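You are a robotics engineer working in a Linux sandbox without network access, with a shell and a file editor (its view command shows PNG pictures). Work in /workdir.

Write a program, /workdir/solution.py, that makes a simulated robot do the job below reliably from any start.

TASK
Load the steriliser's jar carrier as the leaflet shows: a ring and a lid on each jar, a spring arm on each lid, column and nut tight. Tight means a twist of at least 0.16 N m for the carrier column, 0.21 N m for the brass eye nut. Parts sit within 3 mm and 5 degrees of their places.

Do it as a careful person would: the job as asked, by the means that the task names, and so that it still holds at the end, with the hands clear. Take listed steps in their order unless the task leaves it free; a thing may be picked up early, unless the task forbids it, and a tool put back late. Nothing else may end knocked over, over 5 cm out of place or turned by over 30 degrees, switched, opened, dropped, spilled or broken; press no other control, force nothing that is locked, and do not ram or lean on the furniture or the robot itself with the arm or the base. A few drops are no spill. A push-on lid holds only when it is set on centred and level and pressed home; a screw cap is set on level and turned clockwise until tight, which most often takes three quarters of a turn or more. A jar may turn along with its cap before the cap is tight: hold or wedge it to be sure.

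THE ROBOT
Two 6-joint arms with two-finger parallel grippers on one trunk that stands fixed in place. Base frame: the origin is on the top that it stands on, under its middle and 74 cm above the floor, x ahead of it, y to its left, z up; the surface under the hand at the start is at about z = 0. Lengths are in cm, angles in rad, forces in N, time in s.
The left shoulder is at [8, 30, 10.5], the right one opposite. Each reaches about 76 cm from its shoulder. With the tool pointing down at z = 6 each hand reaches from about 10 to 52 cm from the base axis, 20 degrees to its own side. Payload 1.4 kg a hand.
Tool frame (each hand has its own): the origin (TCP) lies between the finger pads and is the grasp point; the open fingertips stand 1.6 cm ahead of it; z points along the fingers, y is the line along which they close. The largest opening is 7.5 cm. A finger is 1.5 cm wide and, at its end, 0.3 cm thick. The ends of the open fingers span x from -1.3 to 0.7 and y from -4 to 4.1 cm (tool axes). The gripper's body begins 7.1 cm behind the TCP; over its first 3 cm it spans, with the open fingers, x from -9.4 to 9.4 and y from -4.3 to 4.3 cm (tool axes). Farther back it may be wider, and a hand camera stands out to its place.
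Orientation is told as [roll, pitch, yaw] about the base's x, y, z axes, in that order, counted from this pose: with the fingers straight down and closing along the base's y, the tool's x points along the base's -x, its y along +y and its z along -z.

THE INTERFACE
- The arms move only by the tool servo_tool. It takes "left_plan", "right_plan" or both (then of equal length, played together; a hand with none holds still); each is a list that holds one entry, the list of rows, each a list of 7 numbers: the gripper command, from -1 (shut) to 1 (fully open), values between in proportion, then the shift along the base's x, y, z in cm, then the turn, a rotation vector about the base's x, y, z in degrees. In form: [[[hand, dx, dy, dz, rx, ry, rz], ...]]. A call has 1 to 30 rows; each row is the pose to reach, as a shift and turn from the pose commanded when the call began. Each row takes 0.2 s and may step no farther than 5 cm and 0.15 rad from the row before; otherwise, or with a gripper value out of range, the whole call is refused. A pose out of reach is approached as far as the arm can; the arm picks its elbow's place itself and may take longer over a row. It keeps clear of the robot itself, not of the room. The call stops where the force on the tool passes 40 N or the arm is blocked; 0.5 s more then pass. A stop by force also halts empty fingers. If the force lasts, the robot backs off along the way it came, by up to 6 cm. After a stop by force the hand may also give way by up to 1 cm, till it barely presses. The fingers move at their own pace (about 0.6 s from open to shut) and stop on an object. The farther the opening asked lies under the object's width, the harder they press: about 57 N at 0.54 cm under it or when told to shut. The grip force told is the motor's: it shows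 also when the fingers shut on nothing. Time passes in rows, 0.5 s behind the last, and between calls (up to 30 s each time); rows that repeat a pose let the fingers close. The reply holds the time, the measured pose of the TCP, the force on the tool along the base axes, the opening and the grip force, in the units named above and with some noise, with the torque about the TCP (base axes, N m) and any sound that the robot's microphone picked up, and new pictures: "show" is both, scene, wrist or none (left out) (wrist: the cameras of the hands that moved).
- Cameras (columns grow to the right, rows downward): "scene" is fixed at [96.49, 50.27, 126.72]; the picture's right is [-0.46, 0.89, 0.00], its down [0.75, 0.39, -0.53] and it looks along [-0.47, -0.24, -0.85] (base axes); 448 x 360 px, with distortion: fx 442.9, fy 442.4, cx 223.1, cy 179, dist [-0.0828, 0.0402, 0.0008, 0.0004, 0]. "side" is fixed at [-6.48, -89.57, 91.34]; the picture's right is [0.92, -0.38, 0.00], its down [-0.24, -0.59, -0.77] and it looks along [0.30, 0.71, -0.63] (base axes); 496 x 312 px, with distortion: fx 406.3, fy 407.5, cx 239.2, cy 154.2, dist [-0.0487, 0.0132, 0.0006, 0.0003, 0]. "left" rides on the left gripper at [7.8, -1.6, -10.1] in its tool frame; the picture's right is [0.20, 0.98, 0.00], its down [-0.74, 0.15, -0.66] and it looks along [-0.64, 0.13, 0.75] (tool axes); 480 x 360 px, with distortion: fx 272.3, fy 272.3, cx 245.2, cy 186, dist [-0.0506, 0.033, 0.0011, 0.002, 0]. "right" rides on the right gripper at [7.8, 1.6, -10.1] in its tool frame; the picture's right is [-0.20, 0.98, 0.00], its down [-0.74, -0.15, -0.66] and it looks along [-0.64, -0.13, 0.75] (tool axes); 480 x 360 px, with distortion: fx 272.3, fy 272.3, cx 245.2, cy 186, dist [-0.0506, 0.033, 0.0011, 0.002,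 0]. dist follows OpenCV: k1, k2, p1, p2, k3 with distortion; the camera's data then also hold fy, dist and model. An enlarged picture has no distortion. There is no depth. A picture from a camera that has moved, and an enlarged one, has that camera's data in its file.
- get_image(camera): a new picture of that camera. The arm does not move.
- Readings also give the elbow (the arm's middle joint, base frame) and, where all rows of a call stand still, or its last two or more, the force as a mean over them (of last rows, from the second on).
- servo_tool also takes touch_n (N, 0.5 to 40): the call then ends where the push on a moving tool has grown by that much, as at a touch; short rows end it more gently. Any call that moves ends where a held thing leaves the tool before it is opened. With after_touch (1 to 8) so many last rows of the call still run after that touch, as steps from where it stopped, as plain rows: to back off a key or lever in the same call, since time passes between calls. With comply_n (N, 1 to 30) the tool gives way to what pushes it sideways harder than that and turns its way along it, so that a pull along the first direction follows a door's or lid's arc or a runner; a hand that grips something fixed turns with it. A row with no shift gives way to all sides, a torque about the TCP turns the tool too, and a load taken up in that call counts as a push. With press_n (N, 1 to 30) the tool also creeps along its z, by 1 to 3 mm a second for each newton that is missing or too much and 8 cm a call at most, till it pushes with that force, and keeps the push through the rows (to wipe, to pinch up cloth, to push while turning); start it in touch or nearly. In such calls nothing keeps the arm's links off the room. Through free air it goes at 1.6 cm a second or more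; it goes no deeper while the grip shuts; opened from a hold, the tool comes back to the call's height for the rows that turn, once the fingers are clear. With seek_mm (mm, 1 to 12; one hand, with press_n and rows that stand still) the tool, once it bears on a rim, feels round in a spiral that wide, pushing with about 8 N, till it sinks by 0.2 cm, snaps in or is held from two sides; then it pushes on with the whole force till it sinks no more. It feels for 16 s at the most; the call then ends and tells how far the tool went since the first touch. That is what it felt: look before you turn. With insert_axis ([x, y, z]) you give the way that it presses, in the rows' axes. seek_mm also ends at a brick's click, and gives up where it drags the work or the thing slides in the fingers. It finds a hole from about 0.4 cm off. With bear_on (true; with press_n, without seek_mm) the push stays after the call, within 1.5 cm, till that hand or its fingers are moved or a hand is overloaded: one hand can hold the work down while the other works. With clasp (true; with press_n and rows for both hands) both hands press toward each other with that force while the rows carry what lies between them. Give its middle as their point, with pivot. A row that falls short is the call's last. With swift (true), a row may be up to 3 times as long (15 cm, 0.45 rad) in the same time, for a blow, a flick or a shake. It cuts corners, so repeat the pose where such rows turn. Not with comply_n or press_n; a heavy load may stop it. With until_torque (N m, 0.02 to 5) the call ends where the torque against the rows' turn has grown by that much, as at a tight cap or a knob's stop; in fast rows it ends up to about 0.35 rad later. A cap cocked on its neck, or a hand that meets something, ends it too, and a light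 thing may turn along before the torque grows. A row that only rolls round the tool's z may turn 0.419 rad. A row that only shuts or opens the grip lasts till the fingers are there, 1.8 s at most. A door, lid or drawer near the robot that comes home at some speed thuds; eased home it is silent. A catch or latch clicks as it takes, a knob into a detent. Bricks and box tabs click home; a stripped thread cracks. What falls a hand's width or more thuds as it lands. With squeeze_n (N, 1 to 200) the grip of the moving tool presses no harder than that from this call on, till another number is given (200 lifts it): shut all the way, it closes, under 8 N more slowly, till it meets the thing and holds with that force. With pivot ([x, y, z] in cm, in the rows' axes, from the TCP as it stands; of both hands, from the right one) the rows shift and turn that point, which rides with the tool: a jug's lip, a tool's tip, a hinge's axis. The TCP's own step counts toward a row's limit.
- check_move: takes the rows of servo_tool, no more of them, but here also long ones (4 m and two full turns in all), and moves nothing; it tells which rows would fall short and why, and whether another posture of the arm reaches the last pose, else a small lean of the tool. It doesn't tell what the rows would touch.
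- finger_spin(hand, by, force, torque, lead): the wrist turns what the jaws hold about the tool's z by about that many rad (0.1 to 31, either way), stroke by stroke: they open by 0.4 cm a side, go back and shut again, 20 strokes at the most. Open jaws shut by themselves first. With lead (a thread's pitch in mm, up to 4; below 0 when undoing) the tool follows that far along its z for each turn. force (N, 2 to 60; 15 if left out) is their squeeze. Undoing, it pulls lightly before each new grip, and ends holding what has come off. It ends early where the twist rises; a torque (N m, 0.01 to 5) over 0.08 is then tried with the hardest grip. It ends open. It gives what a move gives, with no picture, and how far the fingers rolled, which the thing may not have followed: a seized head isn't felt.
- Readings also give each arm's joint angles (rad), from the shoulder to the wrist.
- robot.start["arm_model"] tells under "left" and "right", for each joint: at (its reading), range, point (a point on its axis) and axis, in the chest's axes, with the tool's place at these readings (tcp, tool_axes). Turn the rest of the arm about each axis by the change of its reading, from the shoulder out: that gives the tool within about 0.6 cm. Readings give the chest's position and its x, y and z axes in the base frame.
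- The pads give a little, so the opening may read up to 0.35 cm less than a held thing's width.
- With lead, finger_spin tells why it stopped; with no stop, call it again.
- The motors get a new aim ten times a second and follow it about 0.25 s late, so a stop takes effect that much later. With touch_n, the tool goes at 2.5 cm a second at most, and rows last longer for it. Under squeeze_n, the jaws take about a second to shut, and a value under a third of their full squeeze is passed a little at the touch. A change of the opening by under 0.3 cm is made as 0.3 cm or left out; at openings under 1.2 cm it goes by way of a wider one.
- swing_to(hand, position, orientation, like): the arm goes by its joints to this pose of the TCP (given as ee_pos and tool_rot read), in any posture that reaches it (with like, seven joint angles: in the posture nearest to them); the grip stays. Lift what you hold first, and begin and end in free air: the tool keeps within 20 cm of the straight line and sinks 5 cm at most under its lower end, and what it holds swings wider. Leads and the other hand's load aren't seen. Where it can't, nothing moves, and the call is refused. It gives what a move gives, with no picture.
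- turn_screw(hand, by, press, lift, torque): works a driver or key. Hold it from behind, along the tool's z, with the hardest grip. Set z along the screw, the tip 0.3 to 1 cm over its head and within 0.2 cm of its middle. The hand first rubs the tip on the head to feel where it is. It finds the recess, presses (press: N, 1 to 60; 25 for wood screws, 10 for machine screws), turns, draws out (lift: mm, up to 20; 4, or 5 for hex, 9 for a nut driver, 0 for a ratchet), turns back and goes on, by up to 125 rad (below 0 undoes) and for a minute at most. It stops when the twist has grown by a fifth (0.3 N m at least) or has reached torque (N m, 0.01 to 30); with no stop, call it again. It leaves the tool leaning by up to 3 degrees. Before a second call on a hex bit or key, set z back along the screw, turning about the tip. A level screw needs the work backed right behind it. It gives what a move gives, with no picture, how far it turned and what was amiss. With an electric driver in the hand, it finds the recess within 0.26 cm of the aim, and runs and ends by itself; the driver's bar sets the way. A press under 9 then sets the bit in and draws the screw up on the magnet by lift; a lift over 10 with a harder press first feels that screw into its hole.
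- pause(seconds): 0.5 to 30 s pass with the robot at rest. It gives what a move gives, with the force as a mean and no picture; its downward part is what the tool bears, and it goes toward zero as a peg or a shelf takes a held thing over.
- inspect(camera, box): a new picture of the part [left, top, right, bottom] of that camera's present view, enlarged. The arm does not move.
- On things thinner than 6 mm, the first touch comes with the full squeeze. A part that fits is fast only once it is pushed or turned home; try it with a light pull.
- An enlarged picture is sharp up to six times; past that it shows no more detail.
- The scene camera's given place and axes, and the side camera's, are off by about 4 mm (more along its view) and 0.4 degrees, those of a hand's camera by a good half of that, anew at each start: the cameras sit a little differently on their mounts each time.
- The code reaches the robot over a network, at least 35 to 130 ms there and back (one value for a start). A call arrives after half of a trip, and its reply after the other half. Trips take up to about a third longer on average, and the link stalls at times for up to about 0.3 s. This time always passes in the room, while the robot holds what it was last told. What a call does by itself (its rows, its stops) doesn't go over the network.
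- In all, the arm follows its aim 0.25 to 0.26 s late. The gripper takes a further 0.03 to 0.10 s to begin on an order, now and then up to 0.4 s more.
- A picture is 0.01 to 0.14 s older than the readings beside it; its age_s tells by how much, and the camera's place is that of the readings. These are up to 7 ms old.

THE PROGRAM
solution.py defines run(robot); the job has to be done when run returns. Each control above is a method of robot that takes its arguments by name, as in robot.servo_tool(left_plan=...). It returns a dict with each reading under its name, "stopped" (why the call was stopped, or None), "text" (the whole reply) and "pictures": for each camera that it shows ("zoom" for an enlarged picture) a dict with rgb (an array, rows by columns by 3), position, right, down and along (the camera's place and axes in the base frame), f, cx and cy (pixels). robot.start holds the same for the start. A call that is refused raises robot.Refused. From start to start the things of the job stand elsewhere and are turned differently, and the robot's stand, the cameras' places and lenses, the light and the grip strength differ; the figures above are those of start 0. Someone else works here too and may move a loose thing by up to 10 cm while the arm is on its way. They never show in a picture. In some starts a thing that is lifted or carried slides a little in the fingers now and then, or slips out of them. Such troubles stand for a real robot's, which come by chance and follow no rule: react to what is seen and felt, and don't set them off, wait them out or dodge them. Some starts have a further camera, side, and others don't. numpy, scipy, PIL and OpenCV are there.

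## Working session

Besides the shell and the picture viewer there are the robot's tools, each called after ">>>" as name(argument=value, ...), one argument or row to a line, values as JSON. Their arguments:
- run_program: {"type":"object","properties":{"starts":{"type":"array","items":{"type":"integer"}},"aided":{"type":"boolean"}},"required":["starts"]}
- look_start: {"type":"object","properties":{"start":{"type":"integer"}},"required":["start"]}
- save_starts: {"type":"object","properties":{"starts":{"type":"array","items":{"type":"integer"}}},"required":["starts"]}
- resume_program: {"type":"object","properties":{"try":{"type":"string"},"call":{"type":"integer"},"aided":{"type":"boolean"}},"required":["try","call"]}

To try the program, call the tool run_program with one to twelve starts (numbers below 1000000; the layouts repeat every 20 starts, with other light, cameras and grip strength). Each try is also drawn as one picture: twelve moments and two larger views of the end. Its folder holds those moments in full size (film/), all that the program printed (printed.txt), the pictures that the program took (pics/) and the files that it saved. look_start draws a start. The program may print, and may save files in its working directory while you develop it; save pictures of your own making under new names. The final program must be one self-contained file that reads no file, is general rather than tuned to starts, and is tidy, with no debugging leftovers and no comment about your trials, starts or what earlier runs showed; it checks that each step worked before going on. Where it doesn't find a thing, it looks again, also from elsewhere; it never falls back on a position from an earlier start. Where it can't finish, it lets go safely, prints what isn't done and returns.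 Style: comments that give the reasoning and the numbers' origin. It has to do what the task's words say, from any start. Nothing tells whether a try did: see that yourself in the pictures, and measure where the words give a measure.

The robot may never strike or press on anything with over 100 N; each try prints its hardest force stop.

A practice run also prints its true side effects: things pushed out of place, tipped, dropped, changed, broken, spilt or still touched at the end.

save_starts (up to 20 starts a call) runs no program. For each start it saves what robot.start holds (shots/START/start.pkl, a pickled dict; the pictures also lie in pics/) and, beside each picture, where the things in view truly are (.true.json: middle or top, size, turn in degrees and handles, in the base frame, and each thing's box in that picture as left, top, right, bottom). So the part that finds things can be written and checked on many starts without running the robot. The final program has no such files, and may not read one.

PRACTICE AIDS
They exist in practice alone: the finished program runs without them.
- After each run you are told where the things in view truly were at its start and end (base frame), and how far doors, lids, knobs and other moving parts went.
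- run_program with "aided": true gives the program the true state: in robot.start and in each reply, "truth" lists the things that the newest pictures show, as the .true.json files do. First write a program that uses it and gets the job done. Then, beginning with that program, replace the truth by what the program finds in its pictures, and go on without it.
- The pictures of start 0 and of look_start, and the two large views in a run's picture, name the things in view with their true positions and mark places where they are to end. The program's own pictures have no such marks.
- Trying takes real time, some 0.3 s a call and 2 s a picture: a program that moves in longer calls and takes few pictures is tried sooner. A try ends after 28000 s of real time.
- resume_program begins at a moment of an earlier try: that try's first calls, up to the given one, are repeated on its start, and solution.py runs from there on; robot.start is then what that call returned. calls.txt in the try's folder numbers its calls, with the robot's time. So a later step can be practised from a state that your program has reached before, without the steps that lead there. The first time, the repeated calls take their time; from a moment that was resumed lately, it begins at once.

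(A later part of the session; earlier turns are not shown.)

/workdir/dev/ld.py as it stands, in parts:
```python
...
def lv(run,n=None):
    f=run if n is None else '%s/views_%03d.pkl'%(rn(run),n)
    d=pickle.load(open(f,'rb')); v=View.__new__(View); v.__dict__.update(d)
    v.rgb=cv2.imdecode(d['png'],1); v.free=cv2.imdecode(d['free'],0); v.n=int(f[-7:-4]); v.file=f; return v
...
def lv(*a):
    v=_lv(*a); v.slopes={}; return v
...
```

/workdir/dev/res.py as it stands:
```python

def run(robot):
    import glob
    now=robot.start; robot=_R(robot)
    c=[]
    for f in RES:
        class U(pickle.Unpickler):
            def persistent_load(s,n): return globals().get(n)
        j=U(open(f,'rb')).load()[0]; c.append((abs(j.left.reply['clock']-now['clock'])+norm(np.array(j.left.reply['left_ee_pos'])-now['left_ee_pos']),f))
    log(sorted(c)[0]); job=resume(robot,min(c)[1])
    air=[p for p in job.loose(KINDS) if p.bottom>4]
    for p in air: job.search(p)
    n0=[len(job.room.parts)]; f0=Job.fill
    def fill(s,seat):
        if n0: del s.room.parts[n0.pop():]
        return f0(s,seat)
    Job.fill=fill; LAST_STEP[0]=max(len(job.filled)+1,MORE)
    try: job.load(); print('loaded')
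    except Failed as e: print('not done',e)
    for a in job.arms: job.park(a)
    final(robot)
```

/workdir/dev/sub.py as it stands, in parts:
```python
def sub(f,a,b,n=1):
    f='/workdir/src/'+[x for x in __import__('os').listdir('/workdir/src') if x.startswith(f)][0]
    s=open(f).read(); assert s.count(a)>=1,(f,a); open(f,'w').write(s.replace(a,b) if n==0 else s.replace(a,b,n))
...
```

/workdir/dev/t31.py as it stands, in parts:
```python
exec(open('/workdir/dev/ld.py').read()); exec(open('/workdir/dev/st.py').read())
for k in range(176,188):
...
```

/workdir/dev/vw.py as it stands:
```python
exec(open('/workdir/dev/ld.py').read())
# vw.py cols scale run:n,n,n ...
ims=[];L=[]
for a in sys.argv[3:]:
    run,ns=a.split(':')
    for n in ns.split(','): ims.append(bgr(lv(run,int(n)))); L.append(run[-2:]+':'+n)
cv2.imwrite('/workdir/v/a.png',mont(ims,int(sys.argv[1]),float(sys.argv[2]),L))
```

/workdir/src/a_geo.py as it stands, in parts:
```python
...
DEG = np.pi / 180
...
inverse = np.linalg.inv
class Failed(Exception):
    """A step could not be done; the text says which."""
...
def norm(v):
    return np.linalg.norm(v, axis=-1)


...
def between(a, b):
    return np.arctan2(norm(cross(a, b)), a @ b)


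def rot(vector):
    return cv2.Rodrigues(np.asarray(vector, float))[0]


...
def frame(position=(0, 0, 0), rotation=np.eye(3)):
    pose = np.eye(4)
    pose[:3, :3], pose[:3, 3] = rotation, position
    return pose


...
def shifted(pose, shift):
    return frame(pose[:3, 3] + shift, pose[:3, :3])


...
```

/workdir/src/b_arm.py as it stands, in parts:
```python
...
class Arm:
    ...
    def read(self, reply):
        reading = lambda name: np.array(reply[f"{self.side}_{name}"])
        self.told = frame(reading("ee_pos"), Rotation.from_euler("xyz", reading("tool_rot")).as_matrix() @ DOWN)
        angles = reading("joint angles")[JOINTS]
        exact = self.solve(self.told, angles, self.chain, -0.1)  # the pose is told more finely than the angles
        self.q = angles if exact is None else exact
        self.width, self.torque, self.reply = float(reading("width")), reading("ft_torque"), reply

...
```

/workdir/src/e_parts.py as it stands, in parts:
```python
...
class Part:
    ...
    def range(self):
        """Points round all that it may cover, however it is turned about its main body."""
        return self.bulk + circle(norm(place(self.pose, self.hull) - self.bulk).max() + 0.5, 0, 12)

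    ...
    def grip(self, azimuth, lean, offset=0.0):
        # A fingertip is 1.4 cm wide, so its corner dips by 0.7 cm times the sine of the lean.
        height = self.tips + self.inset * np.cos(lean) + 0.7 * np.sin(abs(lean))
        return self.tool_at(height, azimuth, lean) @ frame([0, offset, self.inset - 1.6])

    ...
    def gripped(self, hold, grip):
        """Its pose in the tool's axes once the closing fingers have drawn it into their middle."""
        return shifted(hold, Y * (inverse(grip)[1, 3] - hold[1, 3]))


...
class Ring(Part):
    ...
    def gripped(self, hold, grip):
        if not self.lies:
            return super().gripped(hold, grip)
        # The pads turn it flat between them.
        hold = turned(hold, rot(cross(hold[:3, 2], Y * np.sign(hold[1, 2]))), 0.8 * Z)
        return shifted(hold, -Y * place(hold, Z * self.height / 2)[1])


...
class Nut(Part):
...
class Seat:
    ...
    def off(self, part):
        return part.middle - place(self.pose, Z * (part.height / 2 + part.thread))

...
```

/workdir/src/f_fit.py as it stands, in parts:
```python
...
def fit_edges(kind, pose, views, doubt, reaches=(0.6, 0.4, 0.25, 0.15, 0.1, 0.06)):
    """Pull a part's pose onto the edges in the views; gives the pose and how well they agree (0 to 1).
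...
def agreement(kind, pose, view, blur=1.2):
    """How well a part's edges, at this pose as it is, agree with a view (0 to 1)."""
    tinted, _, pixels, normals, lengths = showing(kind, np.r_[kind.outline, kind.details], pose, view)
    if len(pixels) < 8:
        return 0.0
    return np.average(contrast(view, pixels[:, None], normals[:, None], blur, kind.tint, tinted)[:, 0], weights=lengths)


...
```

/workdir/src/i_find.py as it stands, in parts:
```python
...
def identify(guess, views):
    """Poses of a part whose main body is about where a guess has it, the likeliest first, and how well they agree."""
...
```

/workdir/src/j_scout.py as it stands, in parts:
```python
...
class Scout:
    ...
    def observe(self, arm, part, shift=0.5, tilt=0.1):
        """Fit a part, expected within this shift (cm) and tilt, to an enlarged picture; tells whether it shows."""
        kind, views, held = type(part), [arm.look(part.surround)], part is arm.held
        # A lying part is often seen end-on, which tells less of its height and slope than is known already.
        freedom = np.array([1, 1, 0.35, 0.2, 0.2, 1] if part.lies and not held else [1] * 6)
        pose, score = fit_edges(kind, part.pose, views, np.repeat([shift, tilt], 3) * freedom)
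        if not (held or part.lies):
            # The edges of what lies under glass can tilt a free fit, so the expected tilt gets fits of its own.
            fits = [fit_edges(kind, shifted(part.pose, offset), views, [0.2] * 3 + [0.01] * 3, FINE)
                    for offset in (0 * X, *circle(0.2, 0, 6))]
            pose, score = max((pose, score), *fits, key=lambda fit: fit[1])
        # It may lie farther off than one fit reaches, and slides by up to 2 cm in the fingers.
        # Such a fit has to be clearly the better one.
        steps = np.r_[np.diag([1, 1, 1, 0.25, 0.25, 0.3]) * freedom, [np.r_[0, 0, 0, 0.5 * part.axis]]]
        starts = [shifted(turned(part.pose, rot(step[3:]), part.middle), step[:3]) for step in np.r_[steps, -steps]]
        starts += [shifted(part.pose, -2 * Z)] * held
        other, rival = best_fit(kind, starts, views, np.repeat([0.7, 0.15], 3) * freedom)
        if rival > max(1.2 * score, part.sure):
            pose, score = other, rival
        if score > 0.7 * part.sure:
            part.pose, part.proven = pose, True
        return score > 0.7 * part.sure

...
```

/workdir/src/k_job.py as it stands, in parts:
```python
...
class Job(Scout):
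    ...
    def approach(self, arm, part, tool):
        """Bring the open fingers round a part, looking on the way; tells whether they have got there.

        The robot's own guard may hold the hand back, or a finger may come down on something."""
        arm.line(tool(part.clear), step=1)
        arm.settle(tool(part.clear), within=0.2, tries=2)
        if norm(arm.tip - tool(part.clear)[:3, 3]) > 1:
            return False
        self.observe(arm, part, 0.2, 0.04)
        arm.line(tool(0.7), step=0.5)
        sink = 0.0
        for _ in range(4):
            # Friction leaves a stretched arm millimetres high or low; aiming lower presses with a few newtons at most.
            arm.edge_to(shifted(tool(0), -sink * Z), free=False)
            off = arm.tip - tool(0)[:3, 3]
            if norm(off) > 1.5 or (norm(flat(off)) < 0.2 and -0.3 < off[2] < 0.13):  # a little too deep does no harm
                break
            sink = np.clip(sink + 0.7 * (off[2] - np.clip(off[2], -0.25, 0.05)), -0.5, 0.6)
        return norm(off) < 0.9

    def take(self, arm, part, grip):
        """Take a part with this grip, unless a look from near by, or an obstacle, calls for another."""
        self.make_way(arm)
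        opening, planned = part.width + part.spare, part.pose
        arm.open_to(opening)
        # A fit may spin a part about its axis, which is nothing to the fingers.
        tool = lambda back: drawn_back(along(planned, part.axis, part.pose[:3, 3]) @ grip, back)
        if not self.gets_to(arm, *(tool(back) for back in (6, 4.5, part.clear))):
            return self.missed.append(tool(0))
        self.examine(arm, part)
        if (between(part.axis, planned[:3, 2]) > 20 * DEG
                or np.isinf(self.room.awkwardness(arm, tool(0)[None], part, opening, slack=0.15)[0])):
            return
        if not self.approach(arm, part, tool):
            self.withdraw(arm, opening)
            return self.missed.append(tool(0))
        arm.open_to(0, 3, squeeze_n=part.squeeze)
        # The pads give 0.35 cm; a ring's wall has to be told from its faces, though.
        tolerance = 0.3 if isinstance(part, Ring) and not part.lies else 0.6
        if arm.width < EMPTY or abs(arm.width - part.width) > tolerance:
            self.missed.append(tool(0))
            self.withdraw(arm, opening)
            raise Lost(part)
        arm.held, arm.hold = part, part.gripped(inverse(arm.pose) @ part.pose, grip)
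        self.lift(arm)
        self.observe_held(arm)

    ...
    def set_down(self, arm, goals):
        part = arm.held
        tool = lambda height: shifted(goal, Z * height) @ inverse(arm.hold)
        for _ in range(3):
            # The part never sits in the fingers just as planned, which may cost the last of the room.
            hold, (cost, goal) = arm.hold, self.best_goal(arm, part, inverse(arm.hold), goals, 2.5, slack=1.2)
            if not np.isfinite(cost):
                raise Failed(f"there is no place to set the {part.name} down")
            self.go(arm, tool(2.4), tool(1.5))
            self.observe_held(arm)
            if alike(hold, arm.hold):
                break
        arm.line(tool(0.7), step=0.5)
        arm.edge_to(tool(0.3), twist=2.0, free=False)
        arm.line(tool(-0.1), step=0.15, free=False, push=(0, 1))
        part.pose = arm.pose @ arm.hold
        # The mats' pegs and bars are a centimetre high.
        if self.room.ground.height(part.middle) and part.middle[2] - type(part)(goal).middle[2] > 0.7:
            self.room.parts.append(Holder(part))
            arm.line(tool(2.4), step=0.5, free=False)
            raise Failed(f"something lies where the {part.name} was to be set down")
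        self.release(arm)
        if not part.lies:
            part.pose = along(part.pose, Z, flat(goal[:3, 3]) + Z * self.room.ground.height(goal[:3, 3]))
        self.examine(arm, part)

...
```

```bash
cd /workdir; python3 dev/vw.py 4 0.66 067_start196:186,187,188,189,190,191,193,194; sed -n 1,215p src/e_parts.py
```

```text
# ---------------------------------------------------------------- the parts

def edges(points, tangents, first, second, crease):
    """Samples of a shape's edges: point, tangent, the normals of the two faces, and whether it
    shows anywhere (a crease) or only on the outline."""
    columns = np.broadcast_arrays(*(np.asarray(a, float) for a in (points, tangents, first, second)))
    table = np.concatenate(columns, -1).reshape(-1, 12)
    return np.c_[table, np.full(len(table), crease)]


def rim(radius, height, first, second, crease=False, count=48):
    """A round edge between two faces, whose normals are given as (outward, upward)."""
    out = circle(1, 0, count)
    return edges(out * radius + Z * height, cross(Z, out),
                 out * first[0] + Z * first[1], out * second[0] + Z * second[1], crease)


def wall(radius, low, high, rows, sides=48, crease=False):
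    """The upright edges of a prism; with many sides, the outline of a cylinder."""
    out = circle(1, 0, sides)
    heights = np.linspace(low, high, 2 * rows + 1)[1::2, None, None]
    half = rot(Z * np.pi / sides)
    return edges(out * radius + Z * heights, Z, out @ half, out @ half.T, crease)


def bar(start, end, first, second, count, crease=False):
    start, end = np.array(start, float), np.array(end, float)
    return edges(np.linspace(start, end, 2 * count + 1)[1::2], unit(end - start), first, second, crease)


def moved(table, pose):
    vectors = table[:, :12].reshape(-1, 4, 3) @ pose[:3, :3].T
    vectors[:, 0] += pose[:3, 3]
    return np.c_[vectors.reshape(-1, 12), table[:, 12]]


def repeated(table, times):
    return np.concatenate([moved(table, frame(rotation=rot(Z * 2 * np.pi * i / times))) for i in range(times)])


OUT, IN, UP, UNDER = (1, 0), (-1, 0), (0, 1), (0, -1)


class Part:
    """A thing on the table. Its pose has the origin in the middle of its foot and z along its axis.

    The sizes were measured in enlarged pictures."""
    name, radius, height = "", 0.0, 0.0
    weight = 0.0  # N, from how far the wrist sags under it
    tint = (0, 0, 0)  # the mix of log red, green and blue that is higher inside the outline than round it
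    outline = details = np.empty((0, 13))
    core = (0, 0, 0)  # a cylinder (radius, from, to) inside it that may hide its own edges
    count, level = 1, 0.0  # how many there are, and how high over the table their colour shows best
    slope = 0.15  # how far (rad) it may rest off the tilts that attitudes() lists, as on the edge of a mat
    sure = 0.22  # its edges agree at least this well with a picture of it, and half as well with bare ground
    # How it is taken: across this width with this force, the fingertips reaching down to
    # `tips` above its foot, and the pads' middle, `inset` behind the tips, on its axis.
    width = squeeze = tips = inset = 0.0
    spare = 2.2  # how much wider the fingers open
    clear = 2.0  # drawn back this far, they are not yet beside it
    azimuths = range(0, 360, 15)  # the hand's directions round it, in degrees
    offsets = (0.0,)  # how far the TCP lies beside its axis, along the line of closing
    fallen = ()  # the tilts (degrees) at which it may come to rest after a fall
    waists = ()  # where along it it is taken if it lies on its side, the best first
    totter = 0.0  # from this tilt it rights itself when it is stood up: well under its tipping angle
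    base = 0.0  # the radius of what it then stands on
    thread = tight = 0.0  # how far over its seat its thread takes hold, and the twist (N m) that is asked for
    twist = 0.7  # how much a radian about its axis counts, in cm

    def __init__(self, pose):
        self.pose = pose
        self.proven = False  # whether it has been seen from near by

    @property
    def solids(self):
        """Cylinders (radius, from, to) that contain it."""
        return [(self.radius, 0, self.height)]

    @property
    def middle(self):
        return place(self.pose, Z * self.height / 2)

    @property
    def bulk(self):
        """The middle of its main body."""
        return place(self.pose, Z * np.mean(self.solids[0][1:]))

    @property
    def shell(self):
        """Points on its edges, in its own axes."""
        return np.r_[self.outline, self.details][:, :3]

    @property
    def bottom(self):
        return place(self.pose, self.shell)[:, 2].min()

    @property
    def axis(self):
        return self.pose[:3, 2]

    @property
    def hull(self):
        return np.concatenate([circle(radius, height, 12) for radius, *ends in self.solids for height in ends])

    @property
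    def surround(self):
        """Points that frame it with a margin of 1.2 cm."""
        offsets = place(self.pose, self.hull) - self.middle
        return self.middle + offsets + 1.2 * unit(offsets)

    @property
    def range(self):
        """Points round all that it may cover, however it is turned about its main body."""
        return self.bulk + circle(norm(place(self.pose, self.hull) - self.bulk).max() + 0.5, 0, 12)

    def distance(self, points):
        local, gaps = place(inverse(self.pose), points), []
        for radius, low, high in self.solids:
            beyond = np.stack([norm(local[..., :2]) - radius,
                               np.maximum(low - local[..., 2], local[..., 2] - high)], -1)
            gaps.append(norm(np.maximum(beyond, 0)) + np.minimum(beyond.max(-1), 0))
        return np.min(gaps, 0)

    @staticmethod
    def coloured(red, yellow, light):
        """Whether pixels have its colour, given as log(R / G), log(G / B) and log brightness, against the plate's grey.

        The limits lie halfway to the colours of the table (0.3, 0.35) and of the mats (-0.22, -0.15)."""
        raise NotImplementedError

    @classmethod
    def covers(cls, x, y):
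        """Its shape from above."""
        return np.hypot(x, y) < cls.radius - 0.2

    @classmethod
    def attitudes(cls):
        """How it may be turned: it stands level, or with one side on the edge of a mat, or it has fallen over."""
        tilts = [(0, 1), (14, 6)] + [(tilt, 12) for tilt in cls.fallen]
        return [rot(heading(2 * np.pi * i / count) * tilt * DEG) for tilt, count in tilts for i in range(count)]

    @property
    def lies(self):
        return self.axis[2] < 0.7

    @property
    def upside_down(self):
        return self.axis[2] < -0.8

    @staticmethod
    def tool_at(height, azimuth, lean):
        """The tool leans about the line along which the fingers close, so that they still meet the part squarely."""
        return frame(Z * height, rot(Z * azimuth) @ rot(-Y * lean) @ DOWN)

    def grip(self, azimuth, lean, offset=0.0):
        # A fingertip is 1.4 cm wide, so its corner dips by 0.7 cm times the sine of the lean.
        height = self.tips + self.inset * np.cos(lean) + 0.7 * np.sin(abs(lean))
        return self.tool_at(height, azimuth, lean) @ frame([0, offset, self.inset - 1.6])

    def grips(self):
        """The ways to take it: what speaks against each, and the tool's pose in the part's axes."""
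        if self.upside_down:
            over = end_for_end(self.height)
            return [(cost, over @ grip) for cost, grip in type(self)(self.pose @ over).grips()]
        if not self.lies:
            # Leaning back brings the fin down and is only for nooks, where it keeps the camera off what stands behind.
            return [(abs(lean) / 25 + (lean / 40) ** 2 + 1.5 * (lean < 0), self.grip(azimuth * DEG, lean * DEG, offset))
                    for lean in range(-30, 51, 10) for azimuth in self.azimuths for offset in self.offsets]
        # The tips reach 0.9 cm past a lying part's axis; less where a finger would meet the table or a mat's edge.
        down = bearing(-Z @ self.pose[:3, :3])
        return [(abs(roll) / 30 + rank / 2 + 6 * (0.9 - past) ** 2,
                 self.tool_at(waist, down + roll * DEG + np.pi * (lean < 0), lean * DEG) @ frame((past - 1.6) * Z))
                for rank, waist in enumerate(self.waists) for roll in (0, 12, -12, 24, -24) for past in (0.9, 0.6, 0.3)
                for size in (40, 45, 50, 55, 60, 75, 90, 105, 120, 135) for lean in (size, -size)]

    def gripped(self, hold, grip):
        """Its pose in the tool's axes once the closing fingers have drawn it into their middle."""
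        return shifted(hold, Y * (inverse(grip)[1, 3] - hold[1, 3]))


class Cup(Part):
    radius, height = 3.2, 1.2


class Plate(Part):
    name, radius, height, tint, sure = "carrier base", 10.0, 2.0, (-1, 0, 1), 0.28
    cups = np.array([[4.55 * x, 4.55 * y, PLATE_TOP] for x, y in ((1, 1), (-1, 1), (-1, -1), (1, -1))])
    outline = rim(radius, PLATE_TOP, OUT, UP, True, 96)
    solids = [(radius, 0, PLATE_TOP), (0.5, PLATE_TOP, height)]

    def distance(self, points):
        cups = [Cup(self.pose @ frame(cup)).distance(points) for cup in self.cups]
        return np.min([super().distance(points), *cups], 0)


class Jar(Part):
    name, radius, height, weight, tint = "jar", 2.7, 7.0, 1.2, (1, -1, 0)
    width, squeeze, tips, inset, waists = 5.4, 25, 3.3, 1.4, (4.6,)
    shoulder, neck, filling, clear = 6.0, 2.0, (0.5, 4.8), 3.3
    solids = [(radius, 0, shoulder), (neck, shoulder, height)]
    # The outline is the filling's. From over 60 degrees above, its wall hides behind the mirroring glass.
    outline = np.r_[rim(2.33, filling[0], (0.87, -0.5), UNDER), wall(2.33, *filling, 10),
                    rim(2.33, filling[1], (0.87, -0.5), UP)]
    details = np.r_[rim(2.7, 0.23, OUT, UNDER), wall(2.7, 0, shoulder, 14), rim(2.7, 6.08, OUT, UP),
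                    rim(2.04, 6.97, OUT, UP), wall(2.04, shoulder, 7.0, 3)]
    count, level, fallen = 4, 3.3, (72, 90, 112)  # it may lie across a cup's rim

    @staticmethod
    def coloured(red, yellow, light):
        return red - yellow > 0.35


class Ring(Part):
```

View /workdir/v/a.png

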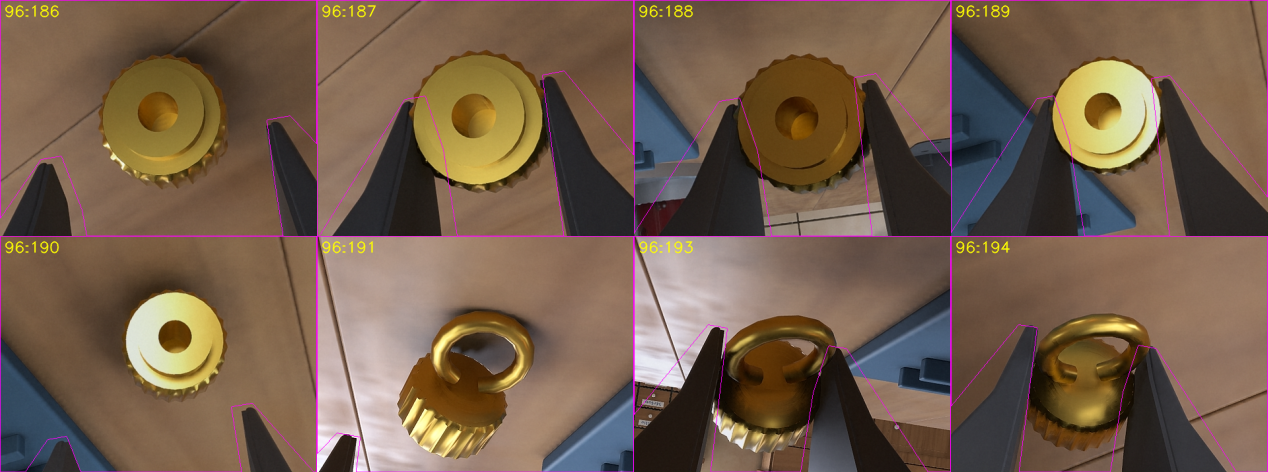

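```bash
cd /workdir; sed -n 277,413p src/e_parts.py; cat src/f_fit.py | sed -n 60,143p; grep -n "def identify" -A32 src/i_find.py; cat dev/sub.py
```

```text
class Spring(Part):
    name, radius, height, weight, tint = "spring", 7.45, 1.4, 0.5, (0, -0.4, -0.6)
    width, squeeze, tips, inset, twist = 2.8, 30, 0.45, 0.5, 6.0
    azimuths = [angle for angle in Part.azimuths if 30 <= angle % 90 <= 60]  # the camera looks between two arms
    solids = [(radius, 0, 0.28), (1.4, 0, height)]
    outline = repeated(np.r_[bar((1.9, 0.56, 0.28), (5.4, 0.56, 0.28), Y, Z, 8),
                             bar((1.9, -0.56, 0.28), (5.4, -0.56, 0.28), -Y, Z, 8),
                             bar((1.9, 0.56, 0), (5.4, 0.56, 0), Y, -Z, 8),
                             bar((1.9, -0.56, 0), (5.4, -0.56, 0), -Y, -Z, 8),
                             moved(np.r_[rim(1.07, 0.28, OUT, UP, count=18), rim(1.07, 0, OUT, UNDER, count=18)],
                                   frame(6.4 * X))], 4)
    details = np.r_[rim(1.4, 1.4, OUT, UP, True, 32), rim(0.44, 1.4, IN, UP, True, 16)]
    level = 1.3

    @staticmethod
    def coloured(red, yellow, light):
        return (np.hypot(red - 0.04, yellow) < 0.14) & (light < -0.4)

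    @classmethod
    def covers(cls, x, y):
        return (np.minimum(np.abs(x), np.abs(y)) < 0.7) & (np.hypot(x, y) < cls.radius)

    @classmethod
    def attitudes(cls):
        return [rot(Z * angle * DEG) for angle in range(0, 90, 9)]


class Column(Part):
    name, radius, height, weight = "column", 1.45, 10.6, 2.0
    width, squeeze, tips, inset, spare, waists = 2.85, 35, 4.0, 1.4, 1.7, (5.2, 3.4, 1.4)
    thread, tight, sure, clear = 0.3, 0.16, 0.45, 3.3
    body = 6.6
    solids, core = [(radius, 0, body), (0.4, body, height)], (1.2, 0.05, body - 0.05)
    details = np.r_[wall(1.443, 0, body, 14, 6, True),
                    repeated(bar((1.25, -0.72, 0), (1.25, 0.72, 0), X, -Z, 5, True), 6),
                    repeated(bar((1.25, -0.72, body), (1.25, 0.72, body), X, Z, 5, True), 6),
                    wall(0.39, body + 0.8, 10.5, 10), rim(0.3, 10.6, OUT, UP, True, 12)]
    level = 1.9

    @staticmethod
    def coloured(red, yellow, light):
        return (np.hypot(red - 0.02, yellow - 0.02) < 0.12) & (light > -0.7)

    @classmethod
    def covers(cls, x, y):
        return (np.abs(x) < cls.body / 2) & (np.abs(y) < 1.25)

    @classmethod
    def attitudes(cls):
        return [rot(Z * angle * DEG) @ rot(Y * np.pi / 2) @ rot(Z * spin * DEG)
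                for angle in range(0, 360, 15) for spin in (0, 30)] + [np.eye(3), rot(Z * 30 * DEG)]


class ColumnTop(Part):
    """All that shows grey of a standing column: its sides mirror the table."""
    radius, coloured = Column.radius, Column.coloured


class Stud(Part):
    """The top of the column's stud, which still shows when the carrier is loaded."""
    name, radius, height, sure = "column's stud", 0.39, 1.4, 0.4
    details = np.r_[wall(radius, 0, 1.3, 10), rim(0.3, height, OUT, UP, True, 16)]


class Nut(Part):
    name, radius, height, weight, tint = "eye nut", 1.45, 4.4, 0.8, (0, 1, -1)
    width, squeeze, tips, inset, spare, waists = 2.8, 30, 0.35, 0.8, 1.7, (1.25,)
    base, totter, thread, tight = 0.98, 12 * DEG, 0.3, 0.21
    solids, core = [(radius, 0, 3.4), (1.2, 3.4, height)], (1.3, 0.5, 1.85)
    sure, slope = 0.38, 0.04
    eye = moved(np.concatenate([rim(1.08 + 0.24 * np.cos(a), 0.24 * np.sin(a), heading(a - np.pi / 16),
                                    heading(a + np.pi / 16), count=32) for a in np.arange(16) * np.pi / 8]),
                frame(3.12 * Z, rot(X * np.pi / 2)))
    outline = np.r_[rim(0.96, 0, OUT, UNDER, count=24), rim(1.4, 0.49, OUT, UNDER, count=32), wall(1.4, 0.49, 1.7, 5),
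                    rim(1.4, 1.7, OUT, (0.6, 0.8), count=32), eye]
    details = np.r_[rim(0.96, 0, UNDER, UNDER, True, 24), rim(0.43, 0, UNDER, UNDER, True, 16),
                    rim(1.4, 0.49, UNDER, OUT, True, 32), rim(1.4, 1.7, (0.6, 0.8), OUT, True, 32)]
    level = 1.8

    @staticmethod
    def coloured(red, yellow, light):
        return (yellow > 0.55) & (yellow - red > 0.2)

    @classmethod
    def attitudes(cls):
        """It lies on its knurl, or has tipped 25 degrees farther onto its eye, or it stands."""
        return ([rot(Z * angle * DEG) @ rot(Y * tilt * DEG) @ rot(Z * spin * DEG) for angle in range(0, 360, 20)
                 for tilt, spin in ((90, 0), (90, 45), (90, 90), (90, 135), (115, 90))]
                + [rot(Z * angle * DEG) for angle in range(0, 180, 30)])


class Seat:
    """A part's place on the plate: where its foot belongs, and how much higher it rests if it misses."""

    def __init__(self, plate, kind, spot, rim_height, under=None):
        self.plate, self.kind, self.spot, self.rim, self.under = plate, kind, np.array(spot), rim_height, under
        self.part = None
        self.shift = np.zeros(3)  # how far the part under it is from where the plate puts it

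    @property
    def pose(self):
        """Level, with x toward a cup."""
        pose = self.plate.pose @ frame(self.spot, rot(Z * np.pi / 4))
        return along(pose, Z, pose[:3, 3] + self.shift)

    def home(self, pose):
        """The seated pose that is nearest to a part's."""
        return same_way(self.pose, pose) if self.kind is Spring else along(pose, Z, self.pose[:3, 3])

    def off(self, part):
        return part.middle - place(self.pose, Z * (part.height / 2 + part.thread))

    def holds(self, part):
        """Whether a part is down in its seat, which leaves it under 2 mm of play.

        One that has missed lies higher, and aslant or well to the side; the limits allow for the pictures' error."""
        off, turn = self.off(part), rotvec(part.pose @ inverse(self.home(part.pose)))
        return norm(flat(off)) < 0.45 and abs(off[2]) < 0.45 and norm(flat(turn)) < 5 * DEG and abs(turn[2]) < 3.5 * DEG

    def poses(self, grip):
        """The poses in which a part that is held with this grip may be put on."""
        if self.kind is Ring:
            return np.array([self.hooked(grip, direction * DEG) for direction in range(0, 360, 15)])
        return self.pose @ spins(4 if self.kind is Spring else 24)

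    def hooked(self, grip, direction, gap=0.3, above=0.2):
        """A ring's pose with its free side dipped round the jar's neck, `gap` off it.

        The inner finger does not fit between ring and neck and has to stay `above` the mouth.
        At 15 degrees the free side then hangs just over the shoulder."""
        pinch = unit(flat(place(grip, 1.1 * Z)))
        ring = frame(rotation=rot(Z * direction) @ rot(-Y * 15 * DEG) @ rot(-Z * bearing(pinch)))
        free_side = flat(place(ring, -Ring.hole * pinch + Z * Ring.height / 2))
        lowest = place(ring @ grip, list(itertools.product((-0.7, 0.7), (-0.7, 0.7), [1.6])))[:, 2].min()
        return shifted(ring, self.pose[:3, 3] - heading(direction) * (Jar.neck + gap) - free_side
                       + Z * (self.rim + above - lowest))
        table = kind.outline if reach > 0.2 and len(kind.outline) else np.r_[kind.outline, kind.details]
        for view in views:
            tinted, points, pixels, normals, lengths = showing(kind, table, pose, view)
            if len(points) < 8:
                continue
            scale = view.focal[0] / norm(centred[:3, 3] - view.pose[:3, 3])  # pixels per cm
            span = max(reach * scale, 2.5)
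            offsets = np.linspace(-span, span, 21)
            places = pixels[:, None] + offsets[:, None] * normals[:, None]
            strength = contrast(view, places, normals[:, None], 1.2 if span < 12 else 2.0, kind.tint, tinted)
            peak = np.zeros_like(strength, bool)
            peak[:, 1:-1] = (strength[:, 1:-1] >= strength[:, :-2]) & (strength[:, 1:-1] > strength[:, 2:])
            rated = strength * peak * np.exp(-(offsets / span) ** 2)
            at = np.clip(rated.argmax(1), 1, 19)
            before, top, after = (strength[np.arange(len(at)), at + i] for i in (-1, 0, 1))
            found = offsets[at] + np.clip((after - before) / np.maximum(4 * top - 2 * before - 2 * after, 1e-6),
                                          -0.5, 0.5) * span / 10
            base = view.pixels(points)
            steps = [centred @ nudged(np.eye(4), step) @ inverse(centred) for step in 1e-4 * np.eye(6)]
            rows.append(np.stack([np.sum((view.pixels(place(step, points)) - base) * normals, 1)
                                  for step in steps], 1) / 1e-4 / scale)
            misses.append(found / scale)
            weights.append(lengths * (top * (rated.max(1) > 0)) ** 2)
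            score += [lengths @ strength[:, 10], lengths.sum()]
        if not rows:
            return pose, 0.0
        rows, misses, weights = np.concatenate(rows), np.concatenate(misses), np.concatenate(weights)
        back = inverse(centred) @ anchor @ middle
        back = np.r_[back[:3, 3], rotvec(back)]
        step, noise = np.zeros(6), 0.02 + 0.4 * reach
        for tolerance in (reach, 0.6 * reach, 0.35 * reach, 0.25 * reach):
            trust = weights / (1 + ((misses - rows @ step) / tolerance) ** 2) ** 2 / noise ** 2
            step = np.linalg.solve((rows.T * trust) @ rows + firmness, (rows.T * trust) @ misses + firmness @ back)
        pose = nudged(centred, step) @ inverse(middle)
        # Nothing lies deeper in the table than the calibration's error at arm's length.
        pose = shifted(pose, Z * max(-0.3 - kind(pose).bottom, 0))
    return pose, score[0] / score[1]


def agreement(kind, pose, view, blur=1.2):
    """How well a part's edges, at this pose as it is, agree with a view (0 to 1)."""
    tinted, _, pixels, normals, lengths = showing(kind, np.r_[kind.outline, kind.details], pose, view)
    if len(pixels) < 8:
        return 0.0
    return np.average(contrast(view, pixels[:, None], normals[:, None], blur, kind.tint, tinted)[:, 0], weights=lengths)


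def follow_plate(view, guess, reach, load=()):
    """The plate's pose from a calibrated view of what lies within this reach of a guess, however much is on it.

    The holes give it but for whole steps of their grid; its rim settles these, where load and glare don't hide it."""
    guess = along(guess, Z, flat(guess[:3, 3]))
    pixels = find_holes(view, guess[:3, 3], Plate.radius + reach)
    if len(pixels) < 10:
        return None
    for part in load:
        view.hide(place(part.pose, part.hull))
    spots = place(inverse(guess), view.at_height(pixels, PLATE_TOP))[:, :2] @ [1, 1j] / PITCH
    angles = np.arange(-45, 45, 0.25) * DEG
    cells = np.exp(-1j * angles)[:, None] * spots
    cells = np.stack([cells.real, cells.imag], -1)
    phases = np.exp(2j * np.pi * cells).sum(1)
    best = np.argmax(np.abs(phases).sum(1) - 3 * np.abs(angles))
    shift = np.angle(phases[best]) / (2 * np.pi)
    cells = cells[best] - shift
    on_grid = norm(cells - cells.round()) < 0.2
    if on_grid.sum() < 10:
        return None
    pixels, cells, found = pixels[on_grid], cells[on_grid].round(), []
    # A plate that is moved leaves its grid within 3 mm and 2 degrees of the old one only once in a hundred times.
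    stayed = lambda middle: norm(shift + middle) * PITCH < 0.3 and abs(angles[best]) < 2 * DEG
    for middle in itertools.product(range(-10, 11), repeat=2):
        inside = np.abs(norm(cells - middle) * PITCH - 5.5) < 3.5
        if inside.sum() >= max(10, 0.75 * len(cells)):
            pose = guess @ frame(rotation=rot(Z * angles[best])) @ frame([*(shift + middle) * PITCH, 0])
            score = agreement(Plate, pose, view, 2.0) - 0.05 * any(middle) + 0.1 * stayed(middle)
            found.append((score, pose, middle, inside))
    if not found:
        return None
    _, pose, middle, inside = max(found, key=lambda each: each[0])
    holes = np.c_[(cells - middle) * PITCH, np.full(len(cells), PLATE_TOP)]
    camera, misfit = fit_camera(view, holes[inside], pixels[inside], inverse(pose) @ view.pose, (0.3, 0.005))
    pose = view.pose @ inverse(camera)
    return pose if misfit < 3 and (stayed(middle) or agreement(Plate, pose, view) > Plate.sure) else None
97:def identify(guess, views):
98-    """Poses of a part whose main body is about where a guess has it, the likeliest first, and how well they agree."""
99-    kind, point = type(guess), guess.bulk
100-
101-    def worth(view):
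102-        shown = view.sees(view.pixels(guess.range)).mean()
103-        return (shown ** 3 * view.focal[0] / norm(view.pose[:3, 3] - point)
104-                * ((point - view.pose[:3, 3]) @ view.pose[:3, 2] > 0))
105-
106-    # However it is turned, it rests on the same ground.
107-    parts = [guess] + [kind(frame(rotation=rotation)) for rotation in kind.attitudes()]
108-    groups = [[shifted(part.pose, flat(point - part.bulk) + Z * (guess.bottom - part.bottom))
109-               for part in parts if part.lies == lies] for lies in (False, True)]
110-    views, doubt = sorted(views, key=worth)[-3:], [0.7] * 3 + [kind.slope] * 2 + [0.15]
111-    fits = [best_fit(kind, group, views, doubt) for group in groups if group]
112-    if kind is Jar:
113-        # The filling fits as well end for end; only the glass round it tells the ends apart.
114-        fits.append(fit_edges(kind, fits[1][0] @ end_for_end(sum(kind.filling)), views, doubt))
115-    # Some parts lie only after a mishap, and from afar look much the same then.
116-    fits.sort(key=lambda fit: -fit[1] * (0.7 if kind.fallen and kind(fit[0]).lies else 1))
117-    if kind is not Column:
118-        return fits
119-    # The column's long edges also fit some way along itself, and end for end: only its stud tells the ends apart.
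120-    fits = [best_fit(kind, [fits[0][0] @ frame(Z * slide) for slide in (0, -1.2, 1.2, -2.4, 2.4)], views, doubt)]
121-    if kind(fits[0][0]).lies:
122-        fits.append(fit_edges(kind, fits[0][0] @ end_for_end(kind.body), views, doubt))
123-    return [max(fits, key=lambda fit: sum(agreement(Stud, fit[0] @ frame(Z * (kind.height - below)), view)
124-                                          for below in (Stud.height, 2 * Stud.height) for view in views))]
125-
126-
127-def detect(kind, views, room, heights, hints):
128-    """The parts of a kind that the views may show and the room doesn't know of yet, the likeliest first."""
129-    ground = room.ground
def sub(f,a,b,n=1):
    f='/workdir/src/'+[x for x in __import__('os').listdir('/workdir/src') if x.startswith(f)][0]
    s=open(f).read(); assert s.count(a)>=1,(f,a); open(f,'w').write(s.replace(a,b) if n==0 else s.replace(a,b,n))
def between(f,a,b,new):
    f='/workdir/src/'+[x for x in __import__('os').listdir('/workdir/src') if x.startswith(f)][0]
    s=open(f).read(); i=s.index(a); j=s.index(b,i) if b else len(s); open(f,'w').write(s[:i]+new+s[j:])
```

```bash
cd /workdir; cat > dev/t29.py <<'E'
exec(open('/workdir/dev/ld.py').read())
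import time
for n in (190,191,192):
    v=lv('067_start196',n); t=time.time()
    best=max((fit_edges(Nut,shifted(p,np.array([16.4,-6.6,1.13])-Nut(p).middle),[v],np.repeat([.5,.1],3)*[1,1,.35,.2,.2,1]) for p in [frame(rotation=rot(Z*a*DEG)@rot(Y*np.pi/2)@rot(Z*s*DEG)) for a in range(0,360,20) for s in (0,45,90,135)]),key=lambda f:f[1])
    g=Nut(best[0]); print(n,'prior',g.middle,between(g.axis,Z)/DEG,best[1]); t=time.time()
    for p,s in identify(g,[v]): print('   ',Nut(p).middle,between(p[:3,2],Z)/DEG,s,time.time()-t, agreement(Nut,p,v))
E
python3 dev/t29.py; sed -n 36,58p src/f_fit.py; grep -n "def best_fit" -A12 src/*.py
```

```text
190 prior [15.97 -6.74  1.1 ] 89.9818851526908 0.3690938810732871
    [15.7  -6.94  0.8 ] 115.43394118044674 0.3474170765849945 0.6625869274139404 0.3149983678310205
    [16.22 -7.53  1.91] 0.23099832330622055 0.2666648896263948 0.6634180545806885 0.26890730541947827
191 prior [16.52 -7.1   1.27] 90.20662154358197 0.3360186956545695
    [16.4  -7.23  1.2 ] 115.25103810792724 0.5844913522702949 0.6476292610168457 0.5839949337484585
    [16.75 -7.09  1.98] 1.1147198718976548 0.2548647598493145 0.6487679481506348 0.2540295619591855
192 prior [16.7  -6.9   1.32] 90.21675512099266 0.3242546050506056
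    [16.4  -7.24  1.16] 115.02232165025409 0.5650408604645178 0.5882377624511719 0.5612358637808615
    [16.63 -6.68  2.16] 0.7831771545435283 0.2179114214293746 0.589411735534668 0.21432813245631221
        view.slopes[blur] = [cv2.Sobel(level, cv2.CV_32F, *way, scale=blur / 3.2) for way in ((1, 0), (0, 1))]
    right, down = (view.sample(slope, pixels) for slope in view.slopes[blur])
    across = right * normals[..., :1] + down * normals[..., 1:]
    along = down * normals[..., :1] - right * normals[..., 1:]
    # Shadows and gloss change the brightness but hardly the hue, which therefore counts double.
    change = lambda slope: norm(2 * slope - 1.4 * slope.mean(-1, keepdims=True))
    step = np.where(tinted, -across @ tint - 0.7 * np.abs(along @ tint), change(across) - 0.7 * change(along))
    step = np.maximum(step, 0) * view.sees(pixels)
    return step / (step + 0.12)


def fit_edges(kind, pose, views, doubt, reaches=(0.6, 0.4, 0.25, 0.15, 0.1, 0.06)):
    """Pull a part's pose onto the edges in the views; gives the pose and how well they agree (0 to 1).

    doubt tells how far it may be from the first pose: cm along and rad about x, y and z, through
    its middle. For a turn about its own axis the last of these holds, however it lies."""
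    middle, anchor = frame(Z * kind.height / 2), pose
    axes = np.kron(np.eye(2), pose[:3, :3])
    firmness = axes.T / np.square(doubt) @ axes
    firmness[5, :] = firmness[:, 5] = np.eye(6)[5] / doubt[5] ** 2
    for reach in reaches:
        rows, misses, weights, score = [], [], [], np.zeros(2)
        centred = pose @ middle
src/i_find.py:89:def best_fit(kind, poses, views, doubt):
src/i_find.py-90-    """Fit a part from each of these poses, roughly; then the likeliest three in earnest."""
src/i_find.py-91-    if len(poses) > 3:
src/i_find.py-92-        rough = [fit_edges(kind, pose, views, doubt, (0.9, 0.6, 0.35, 0.2)) for pose in poses]
src/i_find.py-93-        poses = [pose for pose, _ in sorted(rough, key=lambda fit: -fit[1])[:3]]
src/i_find.py-94-    return max((fit_edges(kind, pose, views, doubt) for pose in poses), key=lambda fit: fit[1])
src/i_find.py-95-
src/i_find.py-96-
src/i_find.py-97-def identify(guess, views):
src/i_find.py-98-    """Poses of a part whose main body is about where a guess has it, the likeliest first, and how well they agree."""
src/i_find.py-99-    kind, point = type(guess), guess.bulk
src/i_find.py-100-
src/i_find.py-101-    def worth(view):
```

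```bash
cd /workdir; cat > /tmp/e.py <<'E'
exec(open('dev/sub.py').read())
sub('j_','''np.repeat([0.7, 0.15], 3) * freedom)
''','''np.repeat([0.7, 0.15], 3) * freedom)
        if part.lies and not held and max(score, rival) < part.sure:
            other, rival = identify(part, views)[0]  # it may have tipped into another way of lying
''')
sub('k_','''        return norm(off) < 0.9
''','''        # Fingers that shut less than 1 mm below a ring's top would squeeze it down into what it lies on.
        depth = np.inf if part.lies else part.height - part.tips - off[2]
        return norm(off) < 0.9 and depth > 0.11 - 0.03 * len(self.missed)
''')
sub('k_','''        arm.held, arm.hold = part, part.gripped(inverse(arm.pose) @ part.pose, grip)
''','''        arm.held, arm.hold = part, part.gripped(inverse(arm.pose) @ part.pose, grip)
        arm.source = arm.pose, part.bottom
''')
sub('k_','''            if not np.isfinite(cost):
                raise Failed(f"there is no place to set the {part.name} down")
''','''            if not np.isfinite(cost):
                # It can always go back to where it was taken, for another grip.
                source, bottom = arm.source
                goal = shifted(source @ hold, Z * (bottom - type(part)(source @ hold).bottom))
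                self.missed.append(source)
''')
sub('b_','''pose in the tool's axes
''','''pose in the tool's axes
        self.source = None  # the tool's pose as it took that part, and the height of what the part lay on
''')
E
python3 /tmp/e.py; grep -n "source" src/*.py; ls runs/067_start196/state*; ls runs/067_start188/state*; sed -n 1,200p dev/hook.py | grep -n "def load" -A25; cat dev/mk.sh
```

```text
src/b_arm.py:56:        self.source = None  # the tool's pose as it took that part, and the height of what the part lay on
src/k_job.py:146:        arm.source = arm.pose, part.bottom
src/k_job.py:185:                source, bottom = arm.source
src/k_job.py:186:                goal = shifted(source @ hold, Z * (bottom - type(part)(source @ hold).bottom))
src/k_job.py:187:                self.missed.append(source)
runs/067_start196/state_0127.pkl
runs/067_start196/state_0316.pkl
runs/067_start196/state_0342.pkl
runs/067_start196/state_0369.pkl
runs/067_start196/state_0398.pkl
runs/067_start196/state_0427.pkl
runs/067_start196/state_0456.pkl
runs/067_start196/state_0486.pkl
runs/067_start196/state_0515.pkl
runs/067_start196/state_0544.pkl
runs/067_start196/state_0570.pkl
runs/067_start196/state_0596.pkl
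runs/067_start196/state_0623.pkl
runs/067_start196/state_0650.pkl
runs/067_start196/state_0681.pkl
runs/067_start188/state_0128.pkl
runs/067_start188/state_0318.pkl
runs/067_start188/state_0344.pkl
runs/067_start188/state_0376.pkl
runs/067_start188/state_0403.pkl
runs/067_start188/state_0436.pkl
runs/067_start188/state_0466.pkl
runs/067_start188/state_0495.pkl
runs/067_start188/state_0523.pkl
54:def load(robot,path):
55-    class U(pickle.Unpickler):
56-        def persistent_load(s,n): return globals()[n]
57-    job,start,n,TRUTH[0]=U(open(path,'rb')).load()
58-    robot.__dict__['start']=start; robot.__dict__['n']=n; job.robot=job.left.robot=job.right.robot=robot
59-    return job
60-Arm.force=property(lambda s:np.array(s.reply[s.side+'_wrist_force']))
61-_attempt=attempt
62-def attempt(step,c):
63-    def g():
64-        try: step()
65-        except Failed: raise
66-        except Exception:
67-            import traceback; print('CRASH',traceback.format_exc()); raise
68-    return _attempt(g,c)
#!/bin/bash
# usage: mk.sh [extra files]  : src/*.py + hook + extras
cd /workdir; cat src/*.py dev/hook.py "$@" > solution.py; python3 -c "import ast;ast.parse(open('solution.py').read())"
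```

```bash
cd /workdir; grep -n "FILL\|TIGHT\|!!\| take \|SEARCH\|set down\|NUDGE\|SURVEY" runs/067_start189/log.txt | cut -c1-190; grep -n "FILL\|TIGHT\|!!\| take \|SEARCH\|set down\|NUDGE\|SURVEY" runs/067_start190/log.txt | cut -c1-190 | sed -n 18,60p
```

```text
3:#48 v22 SURVEY
19:#126 v57 FILL 1 column t=250.8
20:#126 v57  take left column [26.31 40.29  1.96] lean 90 tool z [-0. -0. -1.]
27:#137 v60  set down column
31:#147 v62  take left column [12.18 54.83  1.41] lean 50 tool z [ 0.66  0.04 -0.75]
39:#159 v65  set down column
43:#169 v67  take left column [12.6  54.91  5.35] lean 0 tool z [-0.02  0.01 -1.  ]
107:#336 v87 FILL 2 jar t=690.2
108:#336 v87  take left jar [18.23 32.78  3.21] lean 0 tool z [-0.01  0.   -1.  ]
121:#349 v89  take left jar [18.36 32.71  3.35] lean 0 tool z [ 0.01  0.   -1.  ]
141:#376 v96 FILL 3 jar t=754.5
142:#376 v96  take left jar [26.27 55.46  4.2 ] lean 0 tool z [ 0.01  0.   -1.  ]
162:#404 v103 FILL 4 jar t=806.8
163:#404 v103  take left jar [37.28 54.97  4.26] lean 10 tool z [ 0.18 -0.04 -0.98]
183:#431 v110 FILL 5 jar t=851.8
184:#431 v110  take left jar [46.44 55.09  4.13] lean 20 tool z [ 0.28  0.16 -0.95]
204:#458 v117 FILL 6 ring t=896.4
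205:#458 v117  take left ring [28.51 -6.54  1.77] lean 10 tool z [ 0.13 -0.13 -0.98]
226:#484 v125 FILL 7 ring t=936.3
227:#484 v125  take left ring [37.55 -6.89  1.77] lean 20 tool z [ 0.34 -0.   -0.94]
249:#511 v133  NUDGE [-0.04  0.1   0.51] [-0.07  0.2   0.98]
257:#526 v135 FILL 8 ring t=1001.6
258:#526 v135  take left ring [ 28.19 -16.06   1.78] lean 20 tool z [ 0.24 -0.25 -0.94]
281:#554 v143 FILL 9 ring t=1047.2
282:#554 v143  take left ring [ 27.83 -25.52   1.84] lean 40 tool z [-0.   -0.65 -0.76]
300:#576 v149 !! follow Lost the ring is not where it was
301:#576 v149 SEARCH ring [25.99 18.9   7.48]
303:#590 v155  take left ring [25.53 14.23  3.31] lean 75 tool z [-0.04  0.15 -0.99]
305:#593 v156     TIGHT 0.31 column ball 18 [-2.9   1.55 -3.6   0.8 ] ['bring', 'take', 'approach', 'line']
306:#594 v156     TIGHT 0.25 column ball 18 [-2.9   1.55 -3.6   0.8 ] ['take', 'approach', 'settle', 'edge_to']
308:#595 v156     TIGHT 0.23 column ball 18 [-2.9   1.54 -3.6   0.8 ] ['take', 'approach', 'settle', 'edge_to']
311:#597 v157     TIGHT 0.04 column ball 18 [-2.9   1.54 -3.6   0.8 ] ['bring', 'take', 'approach', 'line']
312:#598 v157     TIGHT 0.12 column ball 18 [-2.9   1.54 -3.6   0.8 ] ['bring', 'take', 'approach', 'edge_to']
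315:#602 v157  take left ring [25.59 14.25  3.32] lean 60 tool z [ 0.46 -0.05 -0.89]
320:#611 v159     TIGHT 0.20 column ball 29 [-4.3  -1.54 -3.6   0.8 ] ['bring', 'take', 'approach', 'edge_to']
322:#612 v159     TIGHT 0.22 column ball 29 [-4.3  -1.54 -3.6   0.8 ] ['bring', 'take', 'approach', 'edge_to']
324:#613 v159     TIGHT 0.19 column ball 29 [-4.3  -1.54 -3.6   0.8 ] ['bring', 'take', 'approach', 'edge_to']
327:#615 v159     TIGHT 0.19 column ball 29 [-4.3  -1.11 -3.6   0.8 ] ['bring', 'take', 'lift', 'line']
330:#617 v160  set down ring
334:#626 v162  take left ring [15.77 52.81  0.17] lean 0 tool z [ 0.    0.01 -1.  ]
355:#653 v170 FILL 10 lid t=1220.4
356:#653 v170  take left lid [46.63 -7.37  1.45] lean 30 tool z [ 0.51 -0.02 -0.86]
377:#680 v178 FILL 11 lid t=1262.0
378:#680 v178  take left lid [ 37.22 -16.48   1.41] lean 30 tool z [ 0.35 -0.35 -0.87]
399:#707 v186 FILL 12 lid t=1301.2
400:#707 v186  take left lid [ 44.71 -16.23   1.41] lean 40 tool z [ 0.61 -0.18 -0.77]
420:#733 v194 FILL 13 lid t=1340.2
421:#733 v194  take left lid [ 39.42 -24.33   1.41] lean 40 tool z [ 0.32 -0.55 -0.77]
441:#760 v202 FILL 14 spring t=1382.0
442:#760 v202  take left spring [41.5  39.51  2.39] lean 10 tool z [ 0.04  0.18 -0.98]
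463:#788 v210 FILL 15 eye nut t=1428.9
464:#788 v210  take right eye nut [ 45.63 -34.37   1.65] lean 40 tool z [ 0.74  0.09 -0.67]
472:#800 v213  set down eye nut
476:#809 v215  take left eye nut [21.71  0.87  2.2 ] lean 10 tool z [ 0.12 -0.12 -0.98]
228:#489 v129 FILL 8 ring t=942.6
229:#489 v129  take left ring [21.36 -5.88  1.74] lean 0 tool z [-0.01 -0.   -1.  ]
253:#518 v137 FILL 9 ring t=986.7
254:#518 v137  take left ring [ 20.62 -15.38   1.73] lean 20 tool z [ 0.23 -0.25 -0.94]
278:#548 v145 FILL 10 lid t=1032.1
279:#548 v145  take left lid [40.    2.14  1.44] lean 10 tool z [ 0.05 -0.15 -0.99]
303:#578 v153 FILL 11 lid t=1078.8
304:#578 v153  take left lid [30.39 -6.68  1.48] lean 10 tool z [ 0.   -0.22 -0.97]
328:#608 v161 FILL 12 lid t=1123.7
329:#608 v161  take left lid [ 41.12 -11.03   1.23] lean 20 tool z [ 0.24 -0.25 -0.94]
341:#621 v164 !! follow Lost the lid is not where it was
342:#621 v164 SEARCH lid [28.53 12.92 13.74]
344:#635 v170  take left lid [37.04 14.43  0.79] lean 0 tool z [-0.02 -0.12 -0.99]
432:#747 v203  set down lid
436:#756 v205 !! lower Failed the lid did not go down into its place
437:#756 v205  take left lid [ 29.23 -19.47   1.32] lean 30 tool z [ 0.13 -0.49 -0.86]
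458:#784 v213 FILL 13 lid t=1376.2
459:#784 v213  take left lid [39.57 13.16  0.65] lean 130 tool z [-0.2  -0.74 -0.64]
468:#797 v216  set down lid
472:#807 v218  take left lid [39.6  12.9   2.64] lean 60 tool z [ 0.13  0.48 -0.87]
482:#821 v221  set down lid
486:#830 v223  take left lid [39.42 12.76  0.62] lean 0 tool z [ 0. -0. -1.]
510:#860 v231 FILL 14 spring t=1510.1
511:#860 v231  take left spring [36.04 40.62  1.37] lean 10 tool z [ 0.18  0.1  -0.98]
532:#887 v239 FILL 15 eye nut t=1550.4
533:#887 v239  take right eye nut [ 41.98 -18.33   2.22] lean 90 tool z [-0.01 -0.   -1.  ]
541:#899 v242  set down eye nut
545:#908 v244  take left eye nut [13.13  0.88  1.41] lean 50 tool z [ 0.12 -0.64 -0.76]
553:#922 v247  set down eye nut
557:#932 v249  take left eye nut [42.16 19.22  2.31] lean 0 tool z [ 0.01 -0.   -1.  ]
```

```bash
cd /workdir; cat > dev/rs.py <<'E'
MORE=9
RES=['/workdir/runs/067_start196/state_0681.pkl','/workdir/runs/067_start188/state_0523.pkl']
E
bash dev/mk.sh dev/trace.py dev/rs.py dev/res.py
```

```text
(no output)
```

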